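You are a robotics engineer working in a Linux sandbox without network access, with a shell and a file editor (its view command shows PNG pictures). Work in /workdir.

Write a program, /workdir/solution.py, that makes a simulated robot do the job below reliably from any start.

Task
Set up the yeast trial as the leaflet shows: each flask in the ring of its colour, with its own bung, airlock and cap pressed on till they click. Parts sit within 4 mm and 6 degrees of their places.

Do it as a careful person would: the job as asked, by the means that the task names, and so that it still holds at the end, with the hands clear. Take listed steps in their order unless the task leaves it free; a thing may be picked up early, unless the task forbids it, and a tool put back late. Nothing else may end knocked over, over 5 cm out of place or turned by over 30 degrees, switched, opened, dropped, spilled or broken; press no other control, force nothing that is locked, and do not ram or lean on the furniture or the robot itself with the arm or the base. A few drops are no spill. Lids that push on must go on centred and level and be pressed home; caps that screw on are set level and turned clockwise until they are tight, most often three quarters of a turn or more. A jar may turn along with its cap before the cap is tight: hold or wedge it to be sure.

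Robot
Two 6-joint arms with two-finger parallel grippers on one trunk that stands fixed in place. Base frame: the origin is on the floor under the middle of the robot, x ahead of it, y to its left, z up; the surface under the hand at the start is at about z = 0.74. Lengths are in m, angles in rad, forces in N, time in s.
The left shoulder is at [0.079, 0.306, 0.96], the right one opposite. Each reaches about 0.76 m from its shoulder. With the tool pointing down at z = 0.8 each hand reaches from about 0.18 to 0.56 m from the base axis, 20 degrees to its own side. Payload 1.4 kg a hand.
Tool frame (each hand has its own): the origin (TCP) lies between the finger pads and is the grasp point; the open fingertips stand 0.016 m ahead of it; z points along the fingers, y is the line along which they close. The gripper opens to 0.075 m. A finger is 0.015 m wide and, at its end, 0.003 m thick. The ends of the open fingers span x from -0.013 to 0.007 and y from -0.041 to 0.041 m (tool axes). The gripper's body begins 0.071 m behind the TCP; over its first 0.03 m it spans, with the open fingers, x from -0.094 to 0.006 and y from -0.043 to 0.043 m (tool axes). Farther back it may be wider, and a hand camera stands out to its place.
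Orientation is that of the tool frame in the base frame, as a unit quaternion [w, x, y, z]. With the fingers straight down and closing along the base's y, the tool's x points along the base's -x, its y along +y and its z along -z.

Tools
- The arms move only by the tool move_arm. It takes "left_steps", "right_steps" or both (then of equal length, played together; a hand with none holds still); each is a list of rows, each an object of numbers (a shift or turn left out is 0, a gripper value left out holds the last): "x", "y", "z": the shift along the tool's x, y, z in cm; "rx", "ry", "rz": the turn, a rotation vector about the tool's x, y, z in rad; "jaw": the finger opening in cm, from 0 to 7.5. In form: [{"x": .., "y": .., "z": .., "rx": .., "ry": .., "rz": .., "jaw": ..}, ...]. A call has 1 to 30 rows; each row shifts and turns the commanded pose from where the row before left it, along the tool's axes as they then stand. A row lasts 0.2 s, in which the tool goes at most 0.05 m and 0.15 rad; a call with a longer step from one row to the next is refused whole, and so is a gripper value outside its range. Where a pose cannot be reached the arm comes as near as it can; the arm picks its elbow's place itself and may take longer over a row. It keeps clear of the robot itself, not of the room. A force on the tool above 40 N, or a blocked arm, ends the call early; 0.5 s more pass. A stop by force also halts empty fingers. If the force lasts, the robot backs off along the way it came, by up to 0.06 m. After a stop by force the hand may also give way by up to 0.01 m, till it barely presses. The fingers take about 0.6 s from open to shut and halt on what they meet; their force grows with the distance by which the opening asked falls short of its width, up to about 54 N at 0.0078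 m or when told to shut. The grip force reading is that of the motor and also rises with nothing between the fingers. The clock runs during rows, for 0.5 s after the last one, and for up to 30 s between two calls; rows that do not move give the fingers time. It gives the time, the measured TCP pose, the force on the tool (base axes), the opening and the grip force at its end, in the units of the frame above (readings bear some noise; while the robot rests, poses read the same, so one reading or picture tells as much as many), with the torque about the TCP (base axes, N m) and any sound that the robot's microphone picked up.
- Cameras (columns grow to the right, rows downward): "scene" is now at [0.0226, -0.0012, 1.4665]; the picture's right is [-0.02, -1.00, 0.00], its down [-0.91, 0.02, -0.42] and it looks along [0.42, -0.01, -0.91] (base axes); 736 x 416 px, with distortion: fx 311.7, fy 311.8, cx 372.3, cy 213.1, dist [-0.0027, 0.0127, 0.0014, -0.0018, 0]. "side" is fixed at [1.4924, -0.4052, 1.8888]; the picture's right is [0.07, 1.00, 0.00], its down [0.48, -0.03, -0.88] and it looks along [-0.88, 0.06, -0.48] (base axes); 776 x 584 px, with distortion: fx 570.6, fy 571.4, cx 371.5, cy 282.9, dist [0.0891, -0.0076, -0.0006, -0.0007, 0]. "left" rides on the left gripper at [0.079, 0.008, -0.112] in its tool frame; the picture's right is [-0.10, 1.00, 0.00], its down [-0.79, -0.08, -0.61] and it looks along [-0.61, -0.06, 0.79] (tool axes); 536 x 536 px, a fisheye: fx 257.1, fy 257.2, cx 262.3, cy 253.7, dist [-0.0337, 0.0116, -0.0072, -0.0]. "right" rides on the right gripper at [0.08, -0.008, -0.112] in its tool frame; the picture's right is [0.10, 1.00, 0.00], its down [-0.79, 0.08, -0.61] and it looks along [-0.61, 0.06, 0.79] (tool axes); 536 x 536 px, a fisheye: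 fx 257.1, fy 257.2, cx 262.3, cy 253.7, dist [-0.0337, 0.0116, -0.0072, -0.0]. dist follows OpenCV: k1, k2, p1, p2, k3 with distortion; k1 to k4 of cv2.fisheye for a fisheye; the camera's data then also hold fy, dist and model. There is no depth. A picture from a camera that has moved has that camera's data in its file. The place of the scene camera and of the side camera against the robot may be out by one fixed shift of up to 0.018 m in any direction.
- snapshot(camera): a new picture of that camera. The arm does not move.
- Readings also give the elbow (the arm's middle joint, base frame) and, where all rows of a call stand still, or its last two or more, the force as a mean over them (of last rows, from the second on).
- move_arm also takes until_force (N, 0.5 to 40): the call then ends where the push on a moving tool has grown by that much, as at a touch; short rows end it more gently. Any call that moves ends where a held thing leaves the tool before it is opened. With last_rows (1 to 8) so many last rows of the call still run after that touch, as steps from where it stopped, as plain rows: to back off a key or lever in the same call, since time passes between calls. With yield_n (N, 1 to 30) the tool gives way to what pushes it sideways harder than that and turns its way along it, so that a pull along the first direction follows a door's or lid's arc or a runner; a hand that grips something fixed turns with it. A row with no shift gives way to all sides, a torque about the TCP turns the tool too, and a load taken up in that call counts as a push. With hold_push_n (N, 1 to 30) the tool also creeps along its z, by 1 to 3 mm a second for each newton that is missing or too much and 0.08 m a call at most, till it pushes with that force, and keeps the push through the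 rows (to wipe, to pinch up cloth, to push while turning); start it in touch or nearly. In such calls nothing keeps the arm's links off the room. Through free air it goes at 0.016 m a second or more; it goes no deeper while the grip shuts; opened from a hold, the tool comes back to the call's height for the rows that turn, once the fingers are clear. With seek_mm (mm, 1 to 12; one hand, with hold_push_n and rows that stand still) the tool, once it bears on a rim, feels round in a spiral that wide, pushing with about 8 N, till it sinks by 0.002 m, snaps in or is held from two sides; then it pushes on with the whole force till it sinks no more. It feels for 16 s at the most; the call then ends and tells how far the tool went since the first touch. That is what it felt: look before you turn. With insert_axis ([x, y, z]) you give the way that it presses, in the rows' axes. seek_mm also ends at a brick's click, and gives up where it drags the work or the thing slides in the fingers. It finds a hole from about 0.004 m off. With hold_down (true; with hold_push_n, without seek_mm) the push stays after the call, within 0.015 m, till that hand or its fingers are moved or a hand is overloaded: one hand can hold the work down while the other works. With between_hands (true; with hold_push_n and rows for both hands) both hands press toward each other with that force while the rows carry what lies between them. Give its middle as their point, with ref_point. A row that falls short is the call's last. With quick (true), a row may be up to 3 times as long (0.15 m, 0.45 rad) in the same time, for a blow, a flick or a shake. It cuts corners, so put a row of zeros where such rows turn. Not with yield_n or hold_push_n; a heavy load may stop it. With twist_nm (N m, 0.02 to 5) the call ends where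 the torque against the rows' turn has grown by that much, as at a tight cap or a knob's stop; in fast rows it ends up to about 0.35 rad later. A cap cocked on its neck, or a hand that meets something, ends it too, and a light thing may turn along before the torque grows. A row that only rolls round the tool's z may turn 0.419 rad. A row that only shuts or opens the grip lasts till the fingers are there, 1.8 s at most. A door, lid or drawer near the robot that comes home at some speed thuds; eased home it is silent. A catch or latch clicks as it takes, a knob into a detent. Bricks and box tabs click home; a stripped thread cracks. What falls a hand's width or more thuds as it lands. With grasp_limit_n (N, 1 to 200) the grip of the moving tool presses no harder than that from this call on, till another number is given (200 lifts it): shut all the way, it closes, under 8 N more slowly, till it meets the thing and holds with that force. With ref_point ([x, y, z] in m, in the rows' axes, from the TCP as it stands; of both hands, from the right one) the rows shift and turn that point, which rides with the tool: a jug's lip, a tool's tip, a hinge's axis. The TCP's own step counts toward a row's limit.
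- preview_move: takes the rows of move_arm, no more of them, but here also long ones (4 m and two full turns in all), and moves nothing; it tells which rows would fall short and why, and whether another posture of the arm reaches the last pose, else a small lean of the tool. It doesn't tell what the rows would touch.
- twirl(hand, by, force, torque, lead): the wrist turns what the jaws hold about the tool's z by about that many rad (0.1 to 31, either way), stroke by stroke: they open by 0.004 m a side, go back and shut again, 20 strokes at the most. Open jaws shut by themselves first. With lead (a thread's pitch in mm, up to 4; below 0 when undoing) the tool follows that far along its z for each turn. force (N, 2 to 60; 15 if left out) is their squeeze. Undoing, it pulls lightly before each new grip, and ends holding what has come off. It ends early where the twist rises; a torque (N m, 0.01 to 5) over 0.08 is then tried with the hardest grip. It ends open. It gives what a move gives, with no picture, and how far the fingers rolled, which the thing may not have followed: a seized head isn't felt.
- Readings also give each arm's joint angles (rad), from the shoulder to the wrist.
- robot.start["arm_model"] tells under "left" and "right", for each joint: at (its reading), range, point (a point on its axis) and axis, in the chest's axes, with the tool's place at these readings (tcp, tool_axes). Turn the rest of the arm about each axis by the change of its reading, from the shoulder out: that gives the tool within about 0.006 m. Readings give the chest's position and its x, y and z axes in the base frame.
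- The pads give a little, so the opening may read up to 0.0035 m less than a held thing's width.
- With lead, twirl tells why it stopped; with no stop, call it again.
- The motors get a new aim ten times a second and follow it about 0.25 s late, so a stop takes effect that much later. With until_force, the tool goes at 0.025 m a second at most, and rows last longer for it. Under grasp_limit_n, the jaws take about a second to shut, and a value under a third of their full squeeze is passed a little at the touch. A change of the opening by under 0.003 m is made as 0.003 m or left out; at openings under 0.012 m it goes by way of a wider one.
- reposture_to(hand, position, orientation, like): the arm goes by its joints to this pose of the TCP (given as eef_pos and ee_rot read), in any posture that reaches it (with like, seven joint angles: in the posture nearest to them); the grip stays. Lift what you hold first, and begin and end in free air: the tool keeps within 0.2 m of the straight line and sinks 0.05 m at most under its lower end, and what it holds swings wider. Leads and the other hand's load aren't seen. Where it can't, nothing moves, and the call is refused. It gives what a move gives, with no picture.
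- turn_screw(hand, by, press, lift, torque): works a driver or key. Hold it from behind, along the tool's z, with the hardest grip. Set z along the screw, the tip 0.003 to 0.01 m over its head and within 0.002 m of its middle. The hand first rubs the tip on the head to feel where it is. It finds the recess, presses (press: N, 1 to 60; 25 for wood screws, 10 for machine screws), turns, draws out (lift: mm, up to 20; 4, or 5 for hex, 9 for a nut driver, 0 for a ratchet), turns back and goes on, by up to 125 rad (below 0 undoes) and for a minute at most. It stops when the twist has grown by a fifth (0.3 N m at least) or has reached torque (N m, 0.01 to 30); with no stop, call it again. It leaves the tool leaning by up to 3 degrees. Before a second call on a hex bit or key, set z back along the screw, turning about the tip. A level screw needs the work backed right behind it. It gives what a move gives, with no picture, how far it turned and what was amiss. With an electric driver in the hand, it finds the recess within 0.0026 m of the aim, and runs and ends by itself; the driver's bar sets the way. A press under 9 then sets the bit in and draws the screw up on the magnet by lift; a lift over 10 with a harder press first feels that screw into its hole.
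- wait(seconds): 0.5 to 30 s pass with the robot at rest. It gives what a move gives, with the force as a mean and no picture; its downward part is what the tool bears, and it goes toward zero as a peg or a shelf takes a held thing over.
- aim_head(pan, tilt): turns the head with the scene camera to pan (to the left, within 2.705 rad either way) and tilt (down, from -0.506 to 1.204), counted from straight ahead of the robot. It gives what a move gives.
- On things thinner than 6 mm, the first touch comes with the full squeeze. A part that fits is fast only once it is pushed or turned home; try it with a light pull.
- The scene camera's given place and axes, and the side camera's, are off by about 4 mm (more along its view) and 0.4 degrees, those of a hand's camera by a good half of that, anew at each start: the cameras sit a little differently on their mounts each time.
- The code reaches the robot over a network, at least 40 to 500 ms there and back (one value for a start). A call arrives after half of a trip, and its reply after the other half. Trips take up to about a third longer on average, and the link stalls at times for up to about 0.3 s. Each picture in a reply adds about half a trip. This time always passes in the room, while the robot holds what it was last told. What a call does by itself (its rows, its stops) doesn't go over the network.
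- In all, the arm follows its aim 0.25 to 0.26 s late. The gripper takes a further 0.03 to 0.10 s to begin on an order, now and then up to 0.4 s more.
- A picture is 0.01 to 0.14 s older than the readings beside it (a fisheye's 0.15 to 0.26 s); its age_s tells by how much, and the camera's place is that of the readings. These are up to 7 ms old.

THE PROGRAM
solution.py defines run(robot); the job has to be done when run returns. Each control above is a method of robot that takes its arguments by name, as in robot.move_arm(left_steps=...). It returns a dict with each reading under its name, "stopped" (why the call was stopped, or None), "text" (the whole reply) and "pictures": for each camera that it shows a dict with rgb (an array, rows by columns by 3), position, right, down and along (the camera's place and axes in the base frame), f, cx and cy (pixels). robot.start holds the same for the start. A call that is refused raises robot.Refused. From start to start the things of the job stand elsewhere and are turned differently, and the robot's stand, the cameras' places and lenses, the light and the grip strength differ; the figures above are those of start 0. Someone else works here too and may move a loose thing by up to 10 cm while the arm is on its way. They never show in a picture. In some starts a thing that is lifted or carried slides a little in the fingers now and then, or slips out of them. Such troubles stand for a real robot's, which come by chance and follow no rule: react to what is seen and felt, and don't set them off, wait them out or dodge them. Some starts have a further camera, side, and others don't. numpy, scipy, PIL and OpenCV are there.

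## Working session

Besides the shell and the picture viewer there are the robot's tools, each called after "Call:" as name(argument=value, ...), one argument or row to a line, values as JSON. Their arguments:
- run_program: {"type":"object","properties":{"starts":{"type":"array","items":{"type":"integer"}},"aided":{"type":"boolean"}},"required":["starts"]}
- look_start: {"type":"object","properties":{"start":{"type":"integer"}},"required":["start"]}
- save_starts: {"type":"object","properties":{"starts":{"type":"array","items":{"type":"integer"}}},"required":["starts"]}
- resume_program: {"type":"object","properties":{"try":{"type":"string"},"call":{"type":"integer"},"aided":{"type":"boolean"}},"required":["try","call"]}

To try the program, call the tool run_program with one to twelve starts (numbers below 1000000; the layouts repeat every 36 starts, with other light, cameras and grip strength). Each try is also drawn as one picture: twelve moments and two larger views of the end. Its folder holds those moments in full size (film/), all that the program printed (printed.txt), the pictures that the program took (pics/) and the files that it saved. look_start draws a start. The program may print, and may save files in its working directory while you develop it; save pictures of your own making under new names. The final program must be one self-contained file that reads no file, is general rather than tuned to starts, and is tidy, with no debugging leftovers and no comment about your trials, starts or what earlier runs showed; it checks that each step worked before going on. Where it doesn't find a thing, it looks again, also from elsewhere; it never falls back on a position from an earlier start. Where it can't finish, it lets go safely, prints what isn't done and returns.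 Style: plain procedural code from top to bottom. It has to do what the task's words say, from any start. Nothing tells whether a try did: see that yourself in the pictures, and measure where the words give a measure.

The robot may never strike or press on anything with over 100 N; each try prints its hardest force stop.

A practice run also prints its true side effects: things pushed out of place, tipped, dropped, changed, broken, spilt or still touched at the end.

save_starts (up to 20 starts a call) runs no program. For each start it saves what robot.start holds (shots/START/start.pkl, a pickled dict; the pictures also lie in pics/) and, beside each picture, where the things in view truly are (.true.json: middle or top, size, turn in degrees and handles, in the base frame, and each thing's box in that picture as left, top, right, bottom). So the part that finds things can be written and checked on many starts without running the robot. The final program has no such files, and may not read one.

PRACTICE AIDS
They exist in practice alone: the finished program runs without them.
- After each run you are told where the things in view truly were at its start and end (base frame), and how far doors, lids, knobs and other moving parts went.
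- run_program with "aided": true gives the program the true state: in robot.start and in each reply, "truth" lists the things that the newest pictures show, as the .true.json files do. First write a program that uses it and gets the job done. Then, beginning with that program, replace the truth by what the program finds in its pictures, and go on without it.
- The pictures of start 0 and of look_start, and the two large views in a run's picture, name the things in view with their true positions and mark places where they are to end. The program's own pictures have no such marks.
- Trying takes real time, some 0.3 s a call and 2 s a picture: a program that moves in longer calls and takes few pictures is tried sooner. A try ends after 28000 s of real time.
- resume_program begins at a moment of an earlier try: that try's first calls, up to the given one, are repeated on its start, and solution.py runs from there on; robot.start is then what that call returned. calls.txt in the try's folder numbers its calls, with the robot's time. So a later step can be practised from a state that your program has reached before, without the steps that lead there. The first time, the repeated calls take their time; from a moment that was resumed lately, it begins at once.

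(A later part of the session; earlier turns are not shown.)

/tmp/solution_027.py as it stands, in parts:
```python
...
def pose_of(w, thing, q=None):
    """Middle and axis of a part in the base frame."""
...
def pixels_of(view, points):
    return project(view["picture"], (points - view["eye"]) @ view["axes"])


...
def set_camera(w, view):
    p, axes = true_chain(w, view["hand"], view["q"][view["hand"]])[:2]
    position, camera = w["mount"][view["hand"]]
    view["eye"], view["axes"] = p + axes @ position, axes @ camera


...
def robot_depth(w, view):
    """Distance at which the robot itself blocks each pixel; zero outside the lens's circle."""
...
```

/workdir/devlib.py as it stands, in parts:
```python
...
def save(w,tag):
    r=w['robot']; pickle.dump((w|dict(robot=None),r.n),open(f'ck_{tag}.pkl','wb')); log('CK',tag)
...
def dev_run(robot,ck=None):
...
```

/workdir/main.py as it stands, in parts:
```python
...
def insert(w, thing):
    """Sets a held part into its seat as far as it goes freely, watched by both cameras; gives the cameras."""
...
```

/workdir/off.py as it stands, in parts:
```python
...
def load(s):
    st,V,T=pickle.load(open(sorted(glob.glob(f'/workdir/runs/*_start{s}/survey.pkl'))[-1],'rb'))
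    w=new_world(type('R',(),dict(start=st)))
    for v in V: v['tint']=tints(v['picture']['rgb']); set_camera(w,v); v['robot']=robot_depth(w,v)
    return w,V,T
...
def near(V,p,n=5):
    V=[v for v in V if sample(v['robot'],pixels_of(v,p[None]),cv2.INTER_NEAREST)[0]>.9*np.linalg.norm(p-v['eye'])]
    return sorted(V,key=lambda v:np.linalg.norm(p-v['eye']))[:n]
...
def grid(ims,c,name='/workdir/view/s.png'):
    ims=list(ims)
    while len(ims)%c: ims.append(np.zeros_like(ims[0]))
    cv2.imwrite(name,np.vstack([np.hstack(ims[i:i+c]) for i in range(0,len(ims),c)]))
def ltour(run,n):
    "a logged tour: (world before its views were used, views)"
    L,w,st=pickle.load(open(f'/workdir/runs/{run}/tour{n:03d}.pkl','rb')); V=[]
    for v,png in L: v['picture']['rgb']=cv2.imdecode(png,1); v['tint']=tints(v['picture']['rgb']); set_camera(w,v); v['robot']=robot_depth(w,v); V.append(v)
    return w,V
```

Call:
run_program(
  starts=[71,72,73,74,75,76,77,78,79,80,81,82],
  aided=false,
)

```text
start 71: the program ran to its end; ended at 1158 s after 784 calls; force stops 0; side effects: none; picture: runs/028_start71/film.png
truly, at the start (base frame, m): flask carrier middle [0.515, -0.058, 0.755], turned 134.0 degrees; trial flask middle [0.534, 0.242, 0.809], turned -91.0 degrees; trial flask middle [0.437, 0.19, 0.809], turned 172.0 degrees; trial flask middle [0.427, 0.329, 0.809], turned -54.0 degrees; bored bung middle [0.559, 0.17, 0.765], turned 2.0 degrees; airlock middle [0.607, -0.444, 0.765], turned 133.0 degrees; dust cap middle [0.372, -0.269, 0.757], turned 60.0 degrees; bored bung middle [0.54, 0.319, 0.765], turned 161.0 degrees; airlock middle [0.434, -0.373, 0.765], turned 115.0 degrees; dust cap middle [0.369, -0.401, 0.757], turned -26.0 degrees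; bored bung middle [0.33, 0.231, 0.765], turned 31.0 degrees; airlock middle [0.595, -0.335, 0.765], turned -150.0 degrees; dust cap middle [0.471, -0.439, 0.757], turned -89.0 degrees; parts board middle [0.476, -0.366, 0.759], turned -87.0 degrees; parts board middle [0.464, 0.243, 0.746], turned -91.0 degrees
truly, at the end (base frame, m): flask carrier middle [0.516, -0.059, 0.755], turned 134.0 degrees; trial flask middle [0.577, -0.129, 0.814], turned -52.0 degrees; trial flask middle [0.514, -0.062, 0.814], turned 113.0 degrees; trial flask middle [0.449, 0.006, 0.814], turned -144.0 degrees; bored bung middle [0.578, -0.129, 0.872], turned 51.0 degrees; airlock middle [0.578, -0.129, 0.907], turned 162.0 degrees; dust cap middle [0.578, -0.129, 0.946], turned -21.0 degrees; bored bung middle [0.514, -0.063, 0.872], turned 73.0 degrees; airlock middle [0.514, -0.063, 0.907], turned 153.0 degrees; dust cap middle [0.514, -0.063, 0.946], turned -16.0 degrees; bored bung middle [0.449, 0.006, 0.872], turned -59.0 degrees; airlock middle [0.449, 0.006, 0.907], turned 159.0 degrees; dust cap middle [0.449, 0.006, 0.946], turned -39.0 degrees; parts board middle [0.476, -0.366, 0.759], turned -87.0 degrees; parts board middle [0.464, 0.243, 0.746], turned -91.0 degrees
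All three flasks are set up.

start 72: the program ran to its end; ended at 1260 s after 721 calls; force stops 0; side effects: none; picture: runs/028_start72/film.png
truly, at the start (base frame, m): flask carrier middle [0.359, 0.01, 0.755], turned -57.0 degrees; trial flask middle [0.489, 0.365, 0.809], turned 149.0 degrees; trial flask middle [0.471, 0.234, 0.809], turned 74.0 degrees; trial flask middle [0.367, 0.405, 0.809], turned -87.0 degrees; bored bung middle [0.262, 0.412, 0.765], turned -100.0 degrees; airlock middle [0.256, -0.249, 0.765], turned -73.0 degrees; dust cap middle [0.382, -0.398, 0.757], turned -92.0 degrees; bored bung middle [0.3, 0.348, 0.765], turned 79.0 degrees; airlock middle [0.391, -0.199, 0.765], turned -78.0 degrees; dust cap middle [0.34, -0.294, 0.757], turned -112.0 degrees; bored bung middle [0.19, 0.324, 0.755], turned 138.0 degrees; airlock middle [0.222, -0.334, 0.768], turned 37.0 degrees; dust cap middle [0.315, -0.378, 0.757], turned -94.0 degrees; parts board middle [0.374, -0.307, 0.759], turned -94.0 degrees; parts board middle [0.391, 0.324, 0.746], turned -87.0 degrees; leaflet middle [0.673, 0.131, 0.873], turned -89.0 degrees
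truly, at the end (base frame, m): flask carrier middle [0.359, 0.009, 0.755], turned -57.0 degrees; trial flask middle [0.311, 0.088, 0.814], turned 59.0 degrees; trial flask middle [0.362, 0.01, 0.814], turned 46.0 degrees; trial flask middle [0.413, -0.067, 0.814], turned 164.0 degrees; bored bung middle [0.31, 0.089, 0.872], turned 130.0 degrees; airlock middle [0.31, 0.089, 0.907], turned -88.0 degrees; dust cap middle [0.31, 0.089, 0.946], turned -111.0 degrees; bored bung middle [0.362, 0.01, 0.872], turned 101.0 degrees; airlock middle [0.362, 0.01, 0.907], turned -91.0 degrees; dust cap middle [0.362, 0.01, 0.946], turned -131.0 degrees; bored bung middle [0.413, -0.067, 0.872], turned -8.0 degrees; airlock middle [0.413, -0.067, 0.907], turned 123.0 degrees; dust cap middle [0.413, -0.067, 0.946], turned 21.0 degrees; parts board middle [0.374, -0.307, 0.759], turned -94.0 degrees; parts board middle [0.391, 0.324, 0.746], turned -87.0 degrees; filter sheet middle [0.425, -0.737, 0.81], turned -90.0 degrees
All three flasks are set up.

start 73: the program ran to its end; ended at 1200 s after 806 calls; force stops 0; side effects: none; picture: runs/028_start73/film.png
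truly, at the start (base frame, m): flask carrier middle [0.527, 0.111, 0.755], turned -166.0 degrees; trial flask middle [0.623, 0.442, 0.809], turned 37.0 degrees; trial flask middle [0.48, 0.331, 0.809], turned -92.0 degrees; trial flask middle [0.48, 0.485, 0.809], turned -159.0 degrees; bored bung middle [0.571, 0.338, 0.765], turned 149.0 degrees; airlock middle [0.518, -0.149, 0.765], turned -36.0 degrees; dust cap middle [0.509, -0.305, 0.757], turned 98.0 degrees; bored bung middle [0.366, 0.487, 0.765], turned -18.0 degrees; airlock middle [0.634, -0.214, 0.765], turned -26.0 degrees; dust cap middle [0.512, -0.209, 0.757], turned 67.0 degrees; bored bung middle [0.394, 0.368, 0.765], turned -172.0 degrees; airlock middle [0.669, -0.082, 0.757], turned -3.0 degrees; dust cap middle [0.4, -0.139, 0.757], turned -107.0 degrees; parts board middle [0.504, 0.412, 0.746], turned -92.0 degrees; parts board middle [0.524, -0.229, 0.759], turned -93.0 degrees; filter sheet middle [0.575, -0.687, 0.81], turned -90.0 degrees
truly, at the end (base frame, m): flask carrier middle [0.528, 0.111, 0.755], turned -166.0 degrees; trial flask middle [0.62, 0.13, 0.814], turned 8.0 degrees; trial flask middle [0.53, 0.107, 0.814], turned -92.0 degrees; trial flask middle [0.44, 0.083, 0.814], turned 162.0 degrees; bored bung middle [0.62, 0.13, 0.872], turned 81.0 degrees; airlock middle [0.619, 0.13, 0.907], turned -87.0 degrees; dust cap middle [0.619, 0.13, 0.946], turned 158.0 degrees; bored bung middle [0.53, 0.106, 0.872], turned -120.0 degrees; airlock middle [0.53, 0.106, 0.907], turned 137.0 degrees; dust cap middle [0.53, 0.106, 0.946], turned 57.0 degrees; bored bung middle [0.441, 0.083, 0.872], turned 170.0 degrees; airlock middle [0.441, 0.083, 0.907], turned -161.0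 degrees; dust cap middle [0.441, 0.083, 0.946], turned -166.0 degrees; parts board middle [0.504, 0.412, 0.746], turned -92.0 degrees
All three flasks are set up.

start 74: the program ran to its end; ended at 1275 s after 759 calls; force stops 0; side effects: none; picture: runs/028_start74/film.png
truly, at the start (base frame, m): flask carrier middle [0.521, 0.106, 0.755], turned -169.0 degrees; trial flask middle [0.614, 0.519, 0.809], turned 172.0 degrees; trial flask middle [0.576, 0.406, 0.809], turned -50.0 degrees; trial flask middle [0.522, 0.549, 0.809], turned -88.0 degrees; bored bung middle [0.367, 0.446, 0.756], turned -117.0 degrees; airlock middle [0.611, -0.037, 0.757], turned 160.0 degrees; dust cap middle [0.507, -0.209, 0.757], turned -11.0 degrees; bored bung middle [0.455, 0.512, 0.765], turned -6.0 degrees; airlock middle [0.461, 0.007, 0.756], turned -123.0 degrees; dust cap middle [0.418, -0.196, 0.757], turned -17.0 degrees; bored bung middle [0.446, 0.38, 0.765], turned 167.0 degrees; airlock middle [0.535, -0.353, 0.756], turned -42.0 degrees; dust cap middle [0.652, -0.191, 0.757], turned 26.0 degrees; parts board middle [0.545, 0.468, 0.746], turned -88.0 degrees; filter sheet middle [0.575, -0.637, 0.81], turned -90.0 degrees; filter sheet middle [0.575, -0.675, 0.81], turned -90.0 degrees
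truly, at the end (base frame, m): flask carrier middle [0.522, 0.106, 0.755], turned -169.0 degrees; trial flask middle [0.614, 0.12, 0.814], turned 117.0 degrees; trial flask middle [0.524, 0.103, 0.814], turned -81.0 degrees; trial flask middle [0.433, 0.086, 0.814], turned -118.0 degrees; bored bung middle [0.614, 0.119, 0.872], turned -102.0 degrees; airlock middle [0.614, 0.119, 0.907], turned -7.0 degrees; dust cap middle [0.614, 0.119, 0.946], turned -1.0 degrees; bored bung middle [0.524, 0.103, 0.872], turned -36.0 degrees; airlock middle [0.524, 0.103, 0.907], turned -15.0 degrees; dust cap middle [0.524, 0.103, 0.946], turned 20.0 degrees; bored bung middle [0.433, 0.085, 0.872], turned 97.0 degrees; airlock middle [0.433, 0.085, 0.907], turned 34.0 degrees; dust cap middle [0.433, 0.085, 0.946], turned 108.0 degrees; parts board middle [0.545, 0.468, 0.746], turned -88.0 degrees; filter sheet middle [0.575, -0.637, 0.81], turned -90.0 degrees
All three flasks are set up.

start 75: the program ran to its end; ended at 1190 s after 787 calls; force stops 0; side effects: none; picture: runs/028_start75/film.png
truly, at the start (base frame, m): flask carrier middle [0.508, 0.077, 0.755], turned 139.0 degrees; trial flask middle [0.617, 0.342, 0.809], turned 178.0 degrees; trial flask middle [0.636, 0.484, 0.809], turned -110.0 degrees; trial flask middle [0.407, 0.485, 0.81], turned -93.0 degrees; bored bung middle [0.538, 0.306, 0.765], turned 81.0 degrees; airlock middle [0.404, -0.239, 0.765], turned 93.0 degrees; dust cap middle [0.625, -0.131, 0.757], turned -116.0 degrees; bored bung middle [0.54, 0.414, 0.765], turned 124.0 degrees; airlock middle [0.54, -0.117, 0.767], turned 146.0 degrees; dust cap middle [0.644, -0.3, 0.757], turned 175.0 degrees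; bored bung middle [0.408, 0.409, 0.765], turned -68.0 degrees; airlock middle [0.398, -0.376, 0.766], turned 159.0 degrees; dust cap middle [0.455, -0.292, 0.757], turned 90.0 degrees; parts board middle [0.53, 0.403, 0.746], turned -88.0 degrees; parts board middle [0.516, -0.242, 0.759], turned -83.0 degrees; filter sheet middle [0.575, -0.687, 0.81], turned -90.0 degrees
truly, at the end (base frame, m): flask carrier middle [0.51, 0.076, 0.755], turned 139.0 degrees; trial flask middle [0.579, 0.013, 0.814], turned 139.0 degrees; trial flask middle [0.509, 0.075, 0.814], turned -141.0 degrees; trial flask middle [0.439, 0.133, 0.814], turned -135.0 degrees; bored bung middle [0.578, 0.012, 0.872], turned 71.0 degrees; airlock middle [0.578, 0.013, 0.907], turned -142.0 degrees; dust cap middle [0.578, 0.013, 0.946], turned -96.0 degrees; bored bung middle [0.51, 0.074, 0.872], turned 112.0 degrees; airlock middle [0.51, 0.074, 0.907], turned -123.0 degrees; dust cap middle [0.51, 0.074, 0.946], turned -145.0 degrees; bored bung middle [0.439, 0.133, 0.872], turned -91.0 degrees; airlock middle [0.439, 0.133, 0.907], turned -75.0 degrees; dust cap middle [0.439, 0.133, 0.946], turned 109.0 degrees; parts board middle [0.53, 0.403, 0.746], turned -88.0 degrees; parts board middle [0.516, -0.242, 0.759], turned -83.0 degrees
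Trying again: the blue flask is not where it was
All three flasks are set up.

start 76: the program ran to its end; ended at 1288 s after 805 calls; force stops 0; side effects: none; picture: runs/028_start76/film.png
truly, at the start (base frame, m): flask carrier middle [0.561, 0.122, 0.755], turned 172.0 degrees; trial flask middle [0.614, 0.459, 0.809], turned 134.0 degrees; trial flask middle [0.5, 0.302, 0.809], turned -84.0 degrees; trial flask middle [0.482, 0.465, 0.809], turned -84.0 degrees; bored bung middle [0.507, 0.377, 0.765], turned 53.0 degrees; airlock middle [0.633, -0.355, 0.756], turned -125.0 degrees; dust cap middle [0.651, -0.223, 0.757], turned 104.0 degrees; bored bung middle [0.392, 0.46, 0.765], turned -141.0 degrees; airlock middle [0.64, -0.151, 0.765], turned -15.0 degrees; dust cap middle [0.518, -0.201, 0.757], turned -11.0 degrees; bored bung middle [0.371, 0.386, 0.765], turned -124.0 degrees; airlock middle [0.494, -0.287, 0.765], turned 173.0 degrees; dust cap middle [0.405, -0.286, 0.757], turned -49.0 degrees; parts board middle [0.511, 0.386, 0.746], turned -84.0 degrees; filter sheet middle [0.575, -0.687, 0.81], turned -90.0 degrees; parts board middle [0.53, -0.208, 0.759], turned -83.0 degrees
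truly, at the end (base frame, m): flask carrier middle [0.562, 0.122, 0.755], turned 172.0 degrees; trial flask middle [0.654, 0.107, 0.814], turned 84.0 degrees; trial flask middle [0.561, 0.119, 0.814], turned -122.0 degrees; trial flask middle [0.471, 0.131, 0.814], turned -114.0 degrees; bored bung middle [0.653, 0.107, 0.872], turned -7.0 degrees; airlock middle [0.653, 0.107, 0.907], turned -57.0 degrees; dust cap middle [0.653, 0.107, 0.946], turned -175.0 degrees; bored bung middle [0.561, 0.119, 0.872], turned 150.0 degrees; airlock middle [0.561, 0.119, 0.907], turned 94.0 degrees; dust cap middle [0.561, 0.119, 0.946], turned 50.0 degrees; bored bung middle [0.471, 0.131, 0.872], turned -156.0 degrees; airlock middle [0.471, 0.131, 0.907], turned -165.0 degrees; dust cap middle [0.471, 0.131, 0.946], turned -8.0 degrees; parts board middle [0.511, 0.386, 0.746], turned -84.0 degrees
All three flasks are set up.

start 77: the program ran to its end; ended at 1147 s after 746 calls; force stops 0; side effects: none; picture: runs/028_start77/film.png
truly, at the start (base frame, m): flask carrier middle [0.482, -0.013, 0.755], turned 165.0 degrees; trial flask middle [0.545, 0.406, 0.809], turned 104.0 degrees; trial flask middle [0.471, 0.25, 0.809], turned -79.0 degrees; trial flask middle [0.341, 0.397, 0.809], turned 93.0 degrees; bored bung middle [0.317, 0.145, 0.756], turned 140.0 degrees; airlock middle [0.343, -0.465, 0.768], turned 119.0 degrees; dust cap middle [0.471, -0.318, 0.757], turned 146.0 degrees; bored bung middle [0.382, 0.324, 0.765], turned 161.0 degrees; airlock middle [0.49, -0.405, 0.765], turned 119.0 degrees; dust cap middle [0.4, -0.394, 0.757], turned -137.0 degrees; bored bung middle [0.475, 0.339, 0.765], turned 23.0 degrees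; airlock middle [0.611, -0.364, 0.766], turned 17.0 degrees; dust cap middle [0.5, -0.236, 0.757], turned -81.0 degrees; parts board middle [0.475, 0.335, 0.746], turned -79.0 degrees; filter sheet middle [0.525, -0.787, 0.81], turned -90.0 degrees; parts board middle [0.49, -0.344, 0.759], turned -90.0 degrees
truly, at the end (base frame, m): flask carrier middle [0.482, -0.013, 0.755], turned 165.0 degrees; trial flask middle [0.572, -0.04, 0.814], turned 44.0 degrees; trial flask middle [0.482, -0.017, 0.814], turned -138.0 degrees; trial flask middle [0.394, 0.007, 0.814], turned -12.0 degrees; bored bung middle [0.572, -0.04, 0.872], turned 129.0 degrees; airlock middle [0.572, -0.04, 0.907], turned -124.0 degrees; dust cap middle [0.572, -0.04, 0.946], turned 166.0 degrees; bored bung middle [0.482, -0.017, 0.872], turned 98.0 degrees; airlock middle [0.482, -0.017, 0.907], turned -63.0 degrees; dust cap middle [0.482, -0.017, 0.946], turned -138.0 degrees; bored bung middle [0.394, 0.008, 0.872], turned -17.0 degrees; airlock middle [0.394, 0.008, 0.907], turned 106.0 degrees; dust cap middle [0.394, 0.008, 0.946], turned -11.0 degrees; parts board middle [0.475, 0.335, 0.746], turned -79.0 degrees; parts board middle [0.491, -0.344, 0.759], turned -90.0 degrees
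Trying again: the blue airlock was not carried all the way
Trying again: the blue airlock was not carried all the way
All three flasks are set up.

start 78: the program ran to its end; ended at 1136 s after 708 calls; force stops 0; side effects: none; picture: runs/028_start78/film.png
truly, at the start (base frame, m): flask carrier middle [0.449, -0.043, 0.755], turned -12.0 degrees; trial flask middle [0.56, 0.255, 0.809], turned 169.0 degrees; trial flask middle [0.455, 0.241, 0.809], turned -96.0 degrees; trial flask middle [0.491, 0.388, 0.809], turned 154.0 degrees; bored bung middle [0.345, 0.191, 0.765], turned 32.0 degrees; airlock middle [0.611, -0.421, 0.765], turned 113.0 degrees; dust cap middle [0.429, -0.441, 0.757], turned -119.0 degrees; bored bung middle [0.365, 0.415, 0.765], turned -103.0 degrees; airlock middle [0.348, -0.473, 0.765], turned 146.0 degrees; dust cap middle [0.491, -0.313, 0.757], turned 150.0 degrees; bored bung middle [0.387, 0.331, 0.765], turned -95.0 degrees; airlock middle [0.605, -0.249, 0.765], turned 150.0 degrees; dust cap middle [0.342, -0.268, 0.757], turned -142.0 degrees; parts board middle [0.473, 0.315, 0.746], turned -86.0 degrees; parts board middle [0.48, -0.355, 0.759], turned -87.0 degrees
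truly, at the end (base frame, m): flask carrier middle [0.449, -0.043, 0.755], turned -12.0 degrees; trial flask middle [0.361, -0.021, 0.814], turned 158.0 degrees; trial flask middle [0.45, -0.041, 0.814], turned -164.0 degrees; trial flask middle [0.541, -0.061, 0.814], turned 132.0 degrees; bored bung middle [0.361, -0.021, 0.872], turned 60.0 degrees; airlock middle [0.361, -0.021, 0.907], turned 168.0 degrees; dust cap middle [0.361, -0.021, 0.946], turned -9.0 degrees; bored bung middle [0.45, -0.041, 0.872], turned 148.0 degrees; airlock middle [0.45, -0.041, 0.907], turned -101.0 degrees; dust cap middle [0.45, -0.041, 0.946], turned -129.0 degrees; bored bung middle [0.54, -0.06, 0.872], turned -64.0 degrees; airlock middle [0.54, -0.06, 0.907], turned -85.0 degrees; dust cap middle [0.54, -0.06, 0.946], turned -142.0 degrees; parts board middle [0.479, -0.355, 0.759], turned -87.0 degrees; parts board middle [0.473, 0.315, 0.746], turned -86.0 degrees
Trying again: the blue flask is not where it was
All three flasks are set up.

start 79: the program ran to its end; ended at 1164 s after 723 calls; force stops 0; side effects: none; picture: runs/028_start79/film.png
truly, at the start (base frame, m): flask carrier middle [0.454, 0.017, 0.755], turned -23.0 degrees; trial flask middle [0.523, 0.484, 0.809], turned 103.0 degrees; trial flask middle [0.424, 0.35, 0.809], turned 87.0 degrees; trial flask middle [0.416, 0.504, 0.809], turned -87.0 degrees; bored bung middle [0.341, 0.343, 0.765], turned -87.0 degrees; airlock middle [0.34, -0.224, 0.765], turned -179.0 degrees; dust cap middle [0.445, -0.233, 0.757], turned -41.0 degrees; bored bung middle [0.303, 0.529, 0.765], turned -167.0 degrees; airlock middle [0.56, -0.352, 0.765], turned -139.0 degrees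; dust cap middle [0.297, -0.354, 0.757], turned 76.0 degrees; bored bung middle [0.583, 0.346, 0.765], turned 84.0 degrees; airlock middle [0.54, -0.271, 0.765], turned -6.0 degrees; dust cap middle [0.436, -0.374, 0.757], turned -85.0 degrees; parts board middle [0.441, 0.424, 0.746], turned -87.0 degrees; parts board middle [0.422, -0.276, 0.759], turned -88.0 degrees
truly, at the end (base frame, m): flask carrier middle [0.455, 0.017, 0.755], turned -23.0 degrees; trial flask middle [0.373, 0.057, 0.814], turned 71.0 degrees; trial flask middle [0.457, 0.02, 0.814], turned 76.0 degrees; trial flask middle [0.542, -0.017, 0.814], turned -118.0 degrees; bored bung middle [0.374, 0.056, 0.872], turned -168.0 degrees; airlock middle [0.374, 0.056, 0.907], turned 86.0 degrees; dust cap middle [0.374, 0.056, 0.946], turned -42.0 degrees; bored bung middle [0.458, 0.02, 0.872], turned 174.0 degrees; airlock middle [0.458, 0.02, 0.907], turned -136.0 degrees; dust cap middle [0.458, 0.02, 0.946], turned -124.0 degrees; bored bung middle [0.542, -0.017, 0.872], turned 83.0 degrees; airlock middle [0.542, -0.017, 0.907], turned -25.0 degrees; dust cap middle [0.542, -0.017, 0.946], turned -66.0 degrees; parts board middle [0.441, 0.424, 0.746], turned -87.0 degrees; parts board middle [0.422, -0.276, 0.759], turned -88.0 degrees; filter sheet middle [0.475, -0.687, 0.81], turned -90.0 degrees
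All three flasks are set up.

start 80: the program ran to its end; ended at 2274 s after 1567 calls; force stops 0; side effects: none; picture: runs/028_start80/film.png
truly, at the start (base frame, m): flask carrier middle [0.45, -0.013, 0.755], turned 14.0 degrees; trial flask middle [0.509, 0.314, 0.809], turned -168.0 degrees; trial flask middle [0.392, 0.25, 0.809], turned 95.0 degrees; trial flask middle [0.45, 0.408, 0.809], turned -84.0 degrees; bored bung middle [0.623, 0.226, 0.765], turned -17.0 degrees; airlock middle [0.424, -0.414, 0.765], turned -26.0 degrees; dust cap middle [0.362, -0.293, 0.757], turned -34.0 degrees; bored bung middle [0.571, 0.431, 0.765], turned 34.0 degrees; airlock middle [0.626, -0.276, 0.765], turned 87.0 degrees; dust cap middle [0.485, -0.428, 0.757], turned 35.0 degrees; bored bung middle [0.33, 0.13, 0.756], turned -19.0 degrees; airlock middle [0.612, -0.452, 0.765], turned -150.0 degrees; dust cap middle [0.355, -0.463, 0.757], turned -124.0 degrees; parts board middle [0.487, -0.353, 0.759], turned -88.0 degrees; parts board middle [0.478, 0.328, 0.746], turned -84.0 degrees
truly, at the end (base frame, m): flask carrier middle [0.45, -0.013, 0.755], turned 15.0 degrees; trial flask middle [0.361, -0.034, 0.814], turned 112.0 degrees; trial flask middle [0.468, 0.201, 0.781], turned 177.0 degrees; trial flask middle [0.539, 0.012, 0.814], turned -95.0 degrees; bored bung middle [0.623, 0.226, 0.765], turned -17.0 degrees; airlock middle [0.424, -0.414, 0.765], turned -26.0 degrees; dust cap middle [0.362, -0.293, 0.757], turned -34.0 degrees; bored bung middle [0.571, 0.431, 0.765], turned 34.0 degrees; airlock middle [0.626, -0.276, 0.765], turned 87.0 degrees; dust cap middle [0.485, -0.428, 0.757], turned 35.0 degrees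; bored bung middle [0.33, 0.13, 0.756], turned -19.0 degrees; airlock middle [0.612, -0.452, 0.765], turned -150.0 degrees; dust cap middle [0.355, -0.463, 0.757], turned -124.0 degrees; parts board middle [0.487, -0.353, 0.759], turned -88.0 degrees; parts board middle [0.478, 0.328, 0.746], turned -84.0 degrees
Trying again: the yellow flask was not carried all the way
Trying again: a part was not found
Trying again: a part was not found
Trying again: a part was not found
Trying again: a part was not found
Trying again: a part was not found
Trying again: a part was not found
Trying again: a part was not found
Trying again: a part was not found
Trying again: a part was not found
Trying again: a part was not found
Trying again: a part was not found
Trying again: a part was not found
Trying again: a part was not found
Trying again: a part was not found
Trying again: a part was not found
Trying again: a part was not found
Trying again: a part was not found
Stopped: too many tries at the flasks
Not done: yellow flask, red bung, yellow bung, blue bung, red airlock, yellow airlock, blue airlock, red cap, yellow cap, blue cap

start 81: the program ran to its end; ended at 1172 s after 831 calls; force stops 0; side effects: none; picture: runs/028_start81/film.png
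truly, at the start (base frame, m): flask carrier middle [0.512, -0.104, 0.755], turned 150.0 degrees; trial flask middle [0.651, 0.142, 0.809], turned -24.0 degrees; trial flask middle [0.536, 0.101, 0.809], turned 73.0 degrees; trial flask middle [0.565, 0.236, 0.809], turned 105.0 degrees; bored bung middle [0.499, 0.196, 0.765], turned 18.0 degrees; airlock middle [0.528, -0.361, 0.765], turned -44.0 degrees; dust cap middle [0.673, -0.305, 0.757], turned -117.0 degrees; bored bung middle [0.362, 0.134, 0.756], turned 102.0 degrees; airlock middle [0.522, -0.283, 0.765], turned -92.0 degrees; dust cap middle [0.428, -0.351, 0.757], turned -43.0 degrees; bored bung middle [0.429, 0.137, 0.765], turned -103.0 degrees; airlock middle [0.608, -0.425, 0.771], turned 156.0 degrees; dust cap middle [0.419, -0.459, 0.757], turned -118.0 degrees; parts board middle [0.53, 0.194, 0.746], turned -81.0 degrees; parts board middle [0.544, -0.384, 0.759], turned -92.0 degrees
truly, at the end (base frame, m): flask carrier middle [0.513, -0.105, 0.755], turned 150.0 degrees; trial flask middle [0.591, -0.155, 0.814], turned -44.0 degrees; trial flask middle [0.511, -0.109, 0.814], turned 73.0 degrees; trial flask middle [0.432, -0.062, 0.814], turned 76.0 degrees; bored bung middle [0.59, -0.156, 0.872], turned 38.0 degrees; airlock middle [0.59, -0.156, 0.907], turned 132.0 degrees; dust cap middle [0.59, -0.156, 0.946], turned -57.0 degrees; bored bung middle [0.511, -0.109, 0.872], turned 153.0 degrees; airlock middle [0.511, -0.109, 0.907], turned -109.0 degrees; dust cap middle [0.511, -0.109, 0.946], turned -23.0 degrees; bored bung middle [0.432, -0.062, 0.872], turned -43.0 degrees; airlock middle [0.432, -0.062, 0.907], turned -160.0 degrees; dust cap middle [0.432, -0.062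, 0.946], turned -76.0 degrees; parts board middle [0.544, -0.384, 0.759], turned -92.0 degrees
Trying again: the red airlock did not click
All three flasks are set up.

start 82: the program ran to its end; ended at 1190 s after 812 calls; force stops 0; side effects: none; picture: runs/028_start82/film.png
truly, at the start (base frame, m): flask carrier middle [0.511, 0.122, 0.755], turned 34.0 degrees; trial flask middle [0.604, 0.46, 0.809], turned -100.0 degrees; trial flask middle [0.431, 0.328, 0.809], turned 18.0 degrees; trial flask middle [0.507, 0.454, 0.809], turned -177.0 degrees; bored bung middle [0.557, 0.327, 0.765], turned -159.0 degrees; airlock middle [0.57, -0.357, 0.768], turned -3.0 degrees; dust cap middle [0.349, -0.174, 0.757], turned -80.0 degrees; bored bung middle [0.29, 0.523, 0.756], turned 86.0 degrees; airlock middle [0.6, -0.132, 0.765], turned 124.0 degrees; dust cap middle [0.594, -0.22, 0.757], turned 35.0 degrees; bored bung middle [0.618, 0.319, 0.765], turned 136.0 degrees; airlock middle [0.317, -0.335, 0.768], turned 121.0 degrees; dust cap middle [0.483, -0.286, 0.757], turned 5.0 degrees; parts board middle [0.496, 0.414, 0.746], turned -89.0 degrees; filter sheet middle [0.525, -0.687, 0.81], turned -90.0 degrees; parts board middle [0.466, -0.223, 0.759], turned -88.0 degrees
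truly, at the end (base frame, m): flask carrier middle [0.512, 0.121, 0.755], turned 34.0 degrees; trial flask middle [0.436, 0.072, 0.814], turned -120.0 degrees; trial flask middle [0.511, 0.123, 0.814], turned 25.0 degrees; trial flask middle [0.587, 0.175, 0.814], turned 174.0 degrees; bored bung middle [0.436, 0.072, 0.872], turned 139.0 degrees; airlock middle [0.436, 0.072, 0.907], turned -70.0 degrees; dust cap middle [0.436, 0.072, 0.946], turned -101.0 degrees; bored bung middle [0.511, 0.124, 0.872], turned 127.0 degrees; airlock middle [0.511, 0.124, 0.907], turned 35.0 degrees; dust cap middle [0.511, 0.124, 0.946], turned 106.0 degrees; bored bung middle [0.587, 0.174, 0.872], turned 76.0 degrees; airlock middle [0.587, 0.174, 0.907], turned -110.0 degrees; dust cap middle [0.587, 0.174, 0.946], turned 94.0 degrees; parts board middle [0.496, 0.414, 0.746], turned -89.0 degrees; parts board middle [0.466, -0.223, 0.759], turned -88.0 degrees; filter sheet middle [0.525, -0.687, 0.81], turned -90.0 degrees
All three flasks are set up.
```

```bash
cd /workdir; sed -n 85,125p runs/028_start80/calls.txt | tr '\n' ';'; ls runs/028_start80/film; ls runs/028_start80/pics | grep png | sed -n 25,52p | tr '\n' ' '
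```

```text
85 136.2 s wait;86 136.3 s snapshot;87 137.5 s wait;88 137.6 s snapshot;89 142.7 s move_arm;90 144.0 s move_arm;91 147.4 s move_arm;92 148.5 s wait;93 148.5 s snapshot;94 150.3 s move_arm;95 151.3 s wait;96 151.4 s snapshot;97 153.1 s move_arm;98 154.2 s wait;99 154.2 s snapshot;100 155.3 s move_arm;101 156.3 s move_arm;102 157.3 s move_arm;103 158.2 s move_arm;104 159.8 s move_arm;105 161.2 s wait;106 162.2 s move_arm;107 164.0 s move_arm;108 165.0 s wait;109 165.1 s snapshot;110 168.4 s move_arm;111 171.8 s move_arm;112 174.4 s move_arm;113 174.5 s snapshot;114 176.4 s move_arm;115 176.4 s snapshot;116 178.1 s move_arm;117 178.2 s snapshot;118 181.7 s move_arm;119 185.3 s move_arm;120 185.3 s snapshot;121 187.0 s move_arm;122 187.1 s snapshot;123 192.1 s move_arm;124 193.5 s move_arm;125 193.5 s snapshot;00_0s.png
01_79s.png
02_129s.png
03_205s.png
04_322s.png
05_513s.png
06_826s.png
07_1029s.png
08_1276s.png
09_1573s.png
10_1938s.png
11_2274s.png
058_left.png 067_left.png 071_left.png 076_right.png 078_left.png 083_right.png 1001_left.png 1003_left.png 1005_left.png 1008_right.png 1010_right.png 1013_left.png 1015_left.png 1017_left.png 1019_left.png 1021_left.png 1023_left.png 1026_right.png 1028_right.png 102_right.png 1030_right.png 1032_right.png 1034_right.png 1037_right.png 1039_right.png 1042_left.png 1044_left.png 1046_left.png 
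```

View /workdir/runs/028_start80/film.png

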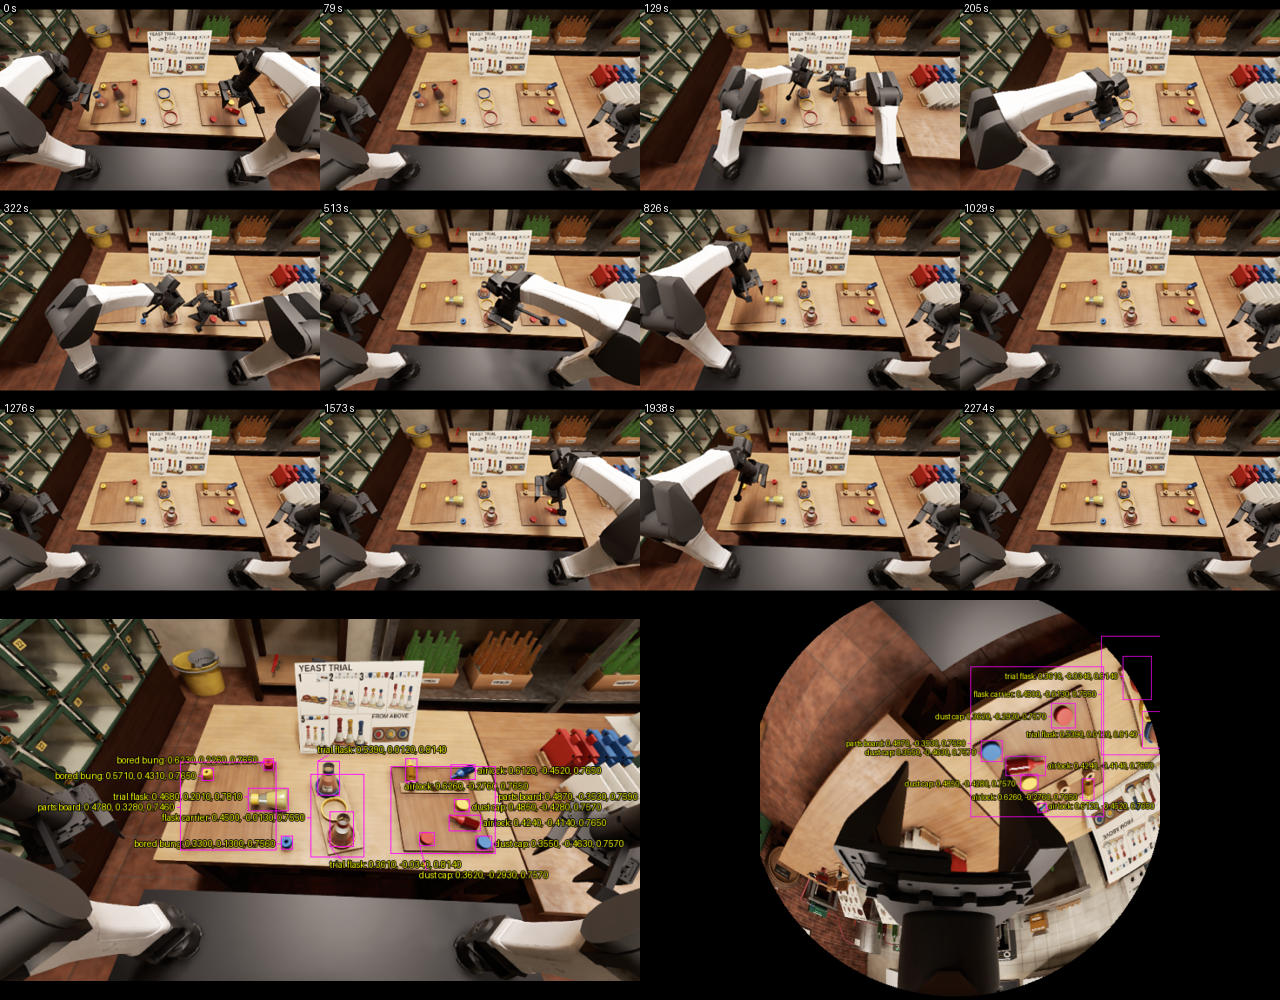

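```bash
cd /workdir && cat stub.py; cat > solution.py <<'E'
import sys; sys.path.insert(0,'/workdir')
import devlib, main
def run(robot):
    main.set_up=lambda w: devlib.save(w,'s')
    devlib.dev_run(robot)
E
```

```text
import sys; sys.path.insert(0,'/workdir')
from devlib import dev_run
def run(robot): dev_run(robot)
```

Call:
resume_program(
  try="028_start80",
  call=111,
  aided=true,
)

```text
start 80: the program ran to its end; ended at 172 s after 0 calls; force stops 0; side effects: none; picture: runs/029_start80/film.png
truly, at the start (base frame, m): flask carrier middle [0.45, -0.013, 0.755], turned 14.0 degrees; trial flask middle [0.509, 0.314, 0.809], turned -168.0 degrees; trial flask middle [0.392, 0.25, 0.809], turned 95.0 degrees; trial flask middle [0.45, 0.408, 0.809], turned -84.0 degrees; bored bung middle [0.623, 0.226, 0.765], turned -17.0 degrees; airlock middle [0.424, -0.414, 0.765], turned -26.0 degrees; dust cap middle [0.362, -0.293, 0.757], turned -34.0 degrees; bored bung middle [0.571, 0.431, 0.765], turned 34.0 degrees; airlock middle [0.626, -0.276, 0.765], turned 87.0 degrees; dust cap middle [0.485, -0.428, 0.757], turned 35.0 degrees; bored bung middle [0.33, 0.13, 0.756], turned -19.0 degrees; airlock middle [0.612, -0.452, 0.765], turned -150.0 degrees; dust cap middle [0.355, -0.463, 0.757], turned -124.0 degrees; parts board middle [0.487, -0.353, 0.759], turned -88.0 degrees; parts board middle [0.478, 0.328, 0.746], turned -84.0 degrees
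truly, at the end (base frame, m): flask carrier middle [0.45, -0.013, 0.755], turned 14.0 degrees; trial flask middle [0.509, 0.314, 0.809], turned -168.0 degrees; trial flask middle [0.468, 0.201, 0.781], turned 177.0 degrees; trial flask middle [0.539, 0.012, 0.814], turned -95.0 degrees; bored bung middle [0.623, 0.226, 0.765], turned -17.0 degrees; airlock middle [0.424, -0.414, 0.765], turned -26.0 degrees; dust cap middle [0.362, -0.293, 0.757], turned -34.0 degrees; bored bung middle [0.571, 0.431, 0.765], turned 34.0 degrees; airlock middle [0.626, -0.276, 0.765], turned 87.0 degrees; dust cap middle [0.485, -0.428, 0.757], turned 35.0 degrees; bored bung middle [0.33, 0.13, 0.756], turned -19.0 degrees; airlock middle [0.612, -0.452, 0.765], turned -150.0 degrees; dust cap middle [0.355, -0.463, 0.757], turned -124.0 degrees; parts board middle [0.487, -0.353, 0.759], turned -88.0 degrees; parts board middle [0.478, 0.328, 0.746], turned -84.0 degrees
CRASH
```

```bash
cd /workdir && tail -5 runs/029_start80/log.txt; cat > solution.py <<'E'
import sys; sys.path.insert(0,'/workdir')
import devlib, main
def run(robot):
    r=robot.wait(seconds=0.5)
    r['pictures']={h:robot.snapshot(camera=h)['pictures'][h] for h in main.HANDS}
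    robot.start.update(r)
    main.set_up=lambda w: devlib.save(w,'s')
    devlib.dev_run(robot)
E
```

```text
  File "/workdir/main.py", line 238, in new_world
    picture = robot.start["pictures"][hand]
              ~~~~~~~~~~~~~~~~~~~~~~~^^^^^^
KeyError: 'left'
```

Call:
resume_program(
  try="028_start80",
  call=111,
  aided=true,
)

```text
start 80: the program ran to its end; ended at 218 s after 41 calls; force stops 0; side effects: none; picture: runs/030_start80/film.png
truly, at the start (base frame, m): flask carrier middle [0.45, -0.013, 0.755], turned 14.0 degrees; trial flask middle [0.509, 0.314, 0.809], turned -168.0 degrees; trial flask middle [0.392, 0.25, 0.809], turned 95.0 degrees; trial flask middle [0.45, 0.408, 0.809], turned -84.0 degrees; bored bung middle [0.623, 0.226, 0.765], turned -17.0 degrees; airlock middle [0.424, -0.414, 0.765], turned -26.0 degrees; dust cap middle [0.362, -0.293, 0.757], turned -34.0 degrees; bored bung middle [0.571, 0.431, 0.765], turned 34.0 degrees; airlock middle [0.626, -0.276, 0.765], turned 87.0 degrees; dust cap middle [0.485, -0.428, 0.757], turned 35.0 degrees; bored bung middle [0.33, 0.13, 0.756], turned -19.0 degrees; airlock middle [0.612, -0.452, 0.765], turned -150.0 degrees; dust cap middle [0.355, -0.463, 0.757], turned -124.0 degrees; parts board middle [0.487, -0.353, 0.759], turned -88.0 degrees; parts board middle [0.478, 0.328, 0.746], turned -84.0 degrees
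truly, at the end (base frame, m): flask carrier middle [0.45, -0.013, 0.755], turned 14.0 degrees; trial flask middle [0.509, 0.314, 0.809], turned -168.0 degrees; trial flask middle [0.468, 0.201, 0.781], turned 177.0 degrees; trial flask middle [0.539, 0.012, 0.814], turned -95.0 degrees; bored bung middle [0.623, 0.226, 0.765], turned -17.0 degrees; airlock middle [0.424, -0.414, 0.765], turned -26.0 degrees; dust cap middle [0.362, -0.293, 0.757], turned -34.0 degrees; bored bung middle [0.571, 0.431, 0.765], turned 34.0 degrees; airlock middle [0.626, -0.276, 0.765], turned 87.0 degrees; dust cap middle [0.485, -0.428, 0.757], turned 35.0 degrees; bored bung middle [0.33, 0.13, 0.756], turned -19.0 degrees; airlock middle [0.612, -0.452, 0.765], turned -150.0 degrees; dust cap middle [0.355, -0.463, 0.757], turned -124.0 degrees; parts board middle [0.487, -0.353, 0.759], turned -88.0 degrees; parts board middle [0.478, 0.328, 0.746], turned -84.0 degrees
```

```bash
cd /workdir && export OPENBLAS_NUM_THREADS=1; cp /tmp/solution_027.py solution.py; cat runs/030_start80/log.txt | cut -c1-200; ls runs/030_start80; cat > t23.py <<'E'
from off import *
w0,V=ltour('030_start80',38)
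w=pickle.load(open('runs/030_start80/ck_s.pkl','rb'))[0]
for v in V: set_camera(w,v); v['robot']=robot_depth(w,v)
P=np.array([.468,.201,.775])
if __name__=='__main__':
    ims=[]
    for v in near(V,P,6):
        c=pixels_of(v,P[None])[0]; k=2.2; half=75
        M=np.array([[k,0,k*(half-c[0])],[0,k,k*(half-c[1])]])
        ims.append(cv2.warpAffine(np.ascontiguousarray(v['picture']['rgb'][:,:,::-1]),M,(int(2*half*k),)*2,flags=cv2.INTER_CUBIC))
    grid(ims,3)
    print({k:pose_of(w,t)[0] for k,t in w['things'].items() if k[0] in('ring','flask') and t['known']})
E
python t23.py
```

```text
surveyed; missing ['yellow flask']
CK s
PRINT Not done: red flask, yellow flask, blue flask, red bung, yellow bung, blue bung, red airlock, yellow airlock, blue airlock, red cap, yellow cap, blue cap
c.txt
calls.txt
ck_s.pkl
film
film.png
log.txt
pics
printed.txt
solution.py
tour037.pklTraceback (most recent call last):
  File "/workdir/t23.py", line 2, in <module>
    w0,V=ltour('030_start80',38)
         ~~~~~^^^^^^^^^^^^^^^^^^
  File "/workdir/off.py", line 65, in ltour
    L,w,st=pickle.load(open(f'/workdir/runs/{run}/tour{n:03d}.pkl','rb')); V=[]
                       ~~~~^^^^^^^^^^^^^^^^^^^^^^^^^^^^^^^^^^^^^^^^^^^^^
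FileNotFoundError: [Errno 2] No such file or directory: '/workdir/runs/030_start80/tour038.pkl'
```

View /workdir/view/s.png

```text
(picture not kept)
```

```bash
cd /workdir && export OPENBLAS_NUM_THREADS=1; sed -i "s/,38)/,37)/" t23.py; python t23.py
```

```text
{('ring', 'red'): array([ 0.358, -0.033,  0.755]), ('ring', 'yellow'): array([ 0.448, -0.01 ,  0.755]), ('ring', 'blue'): array([0.536, 0.013, 0.755]), ('flask', 'red'): array([0.509, 0.317, 0.809]), ('flask', 'blue'): array([0.538, 0.013, 0.813])}
```

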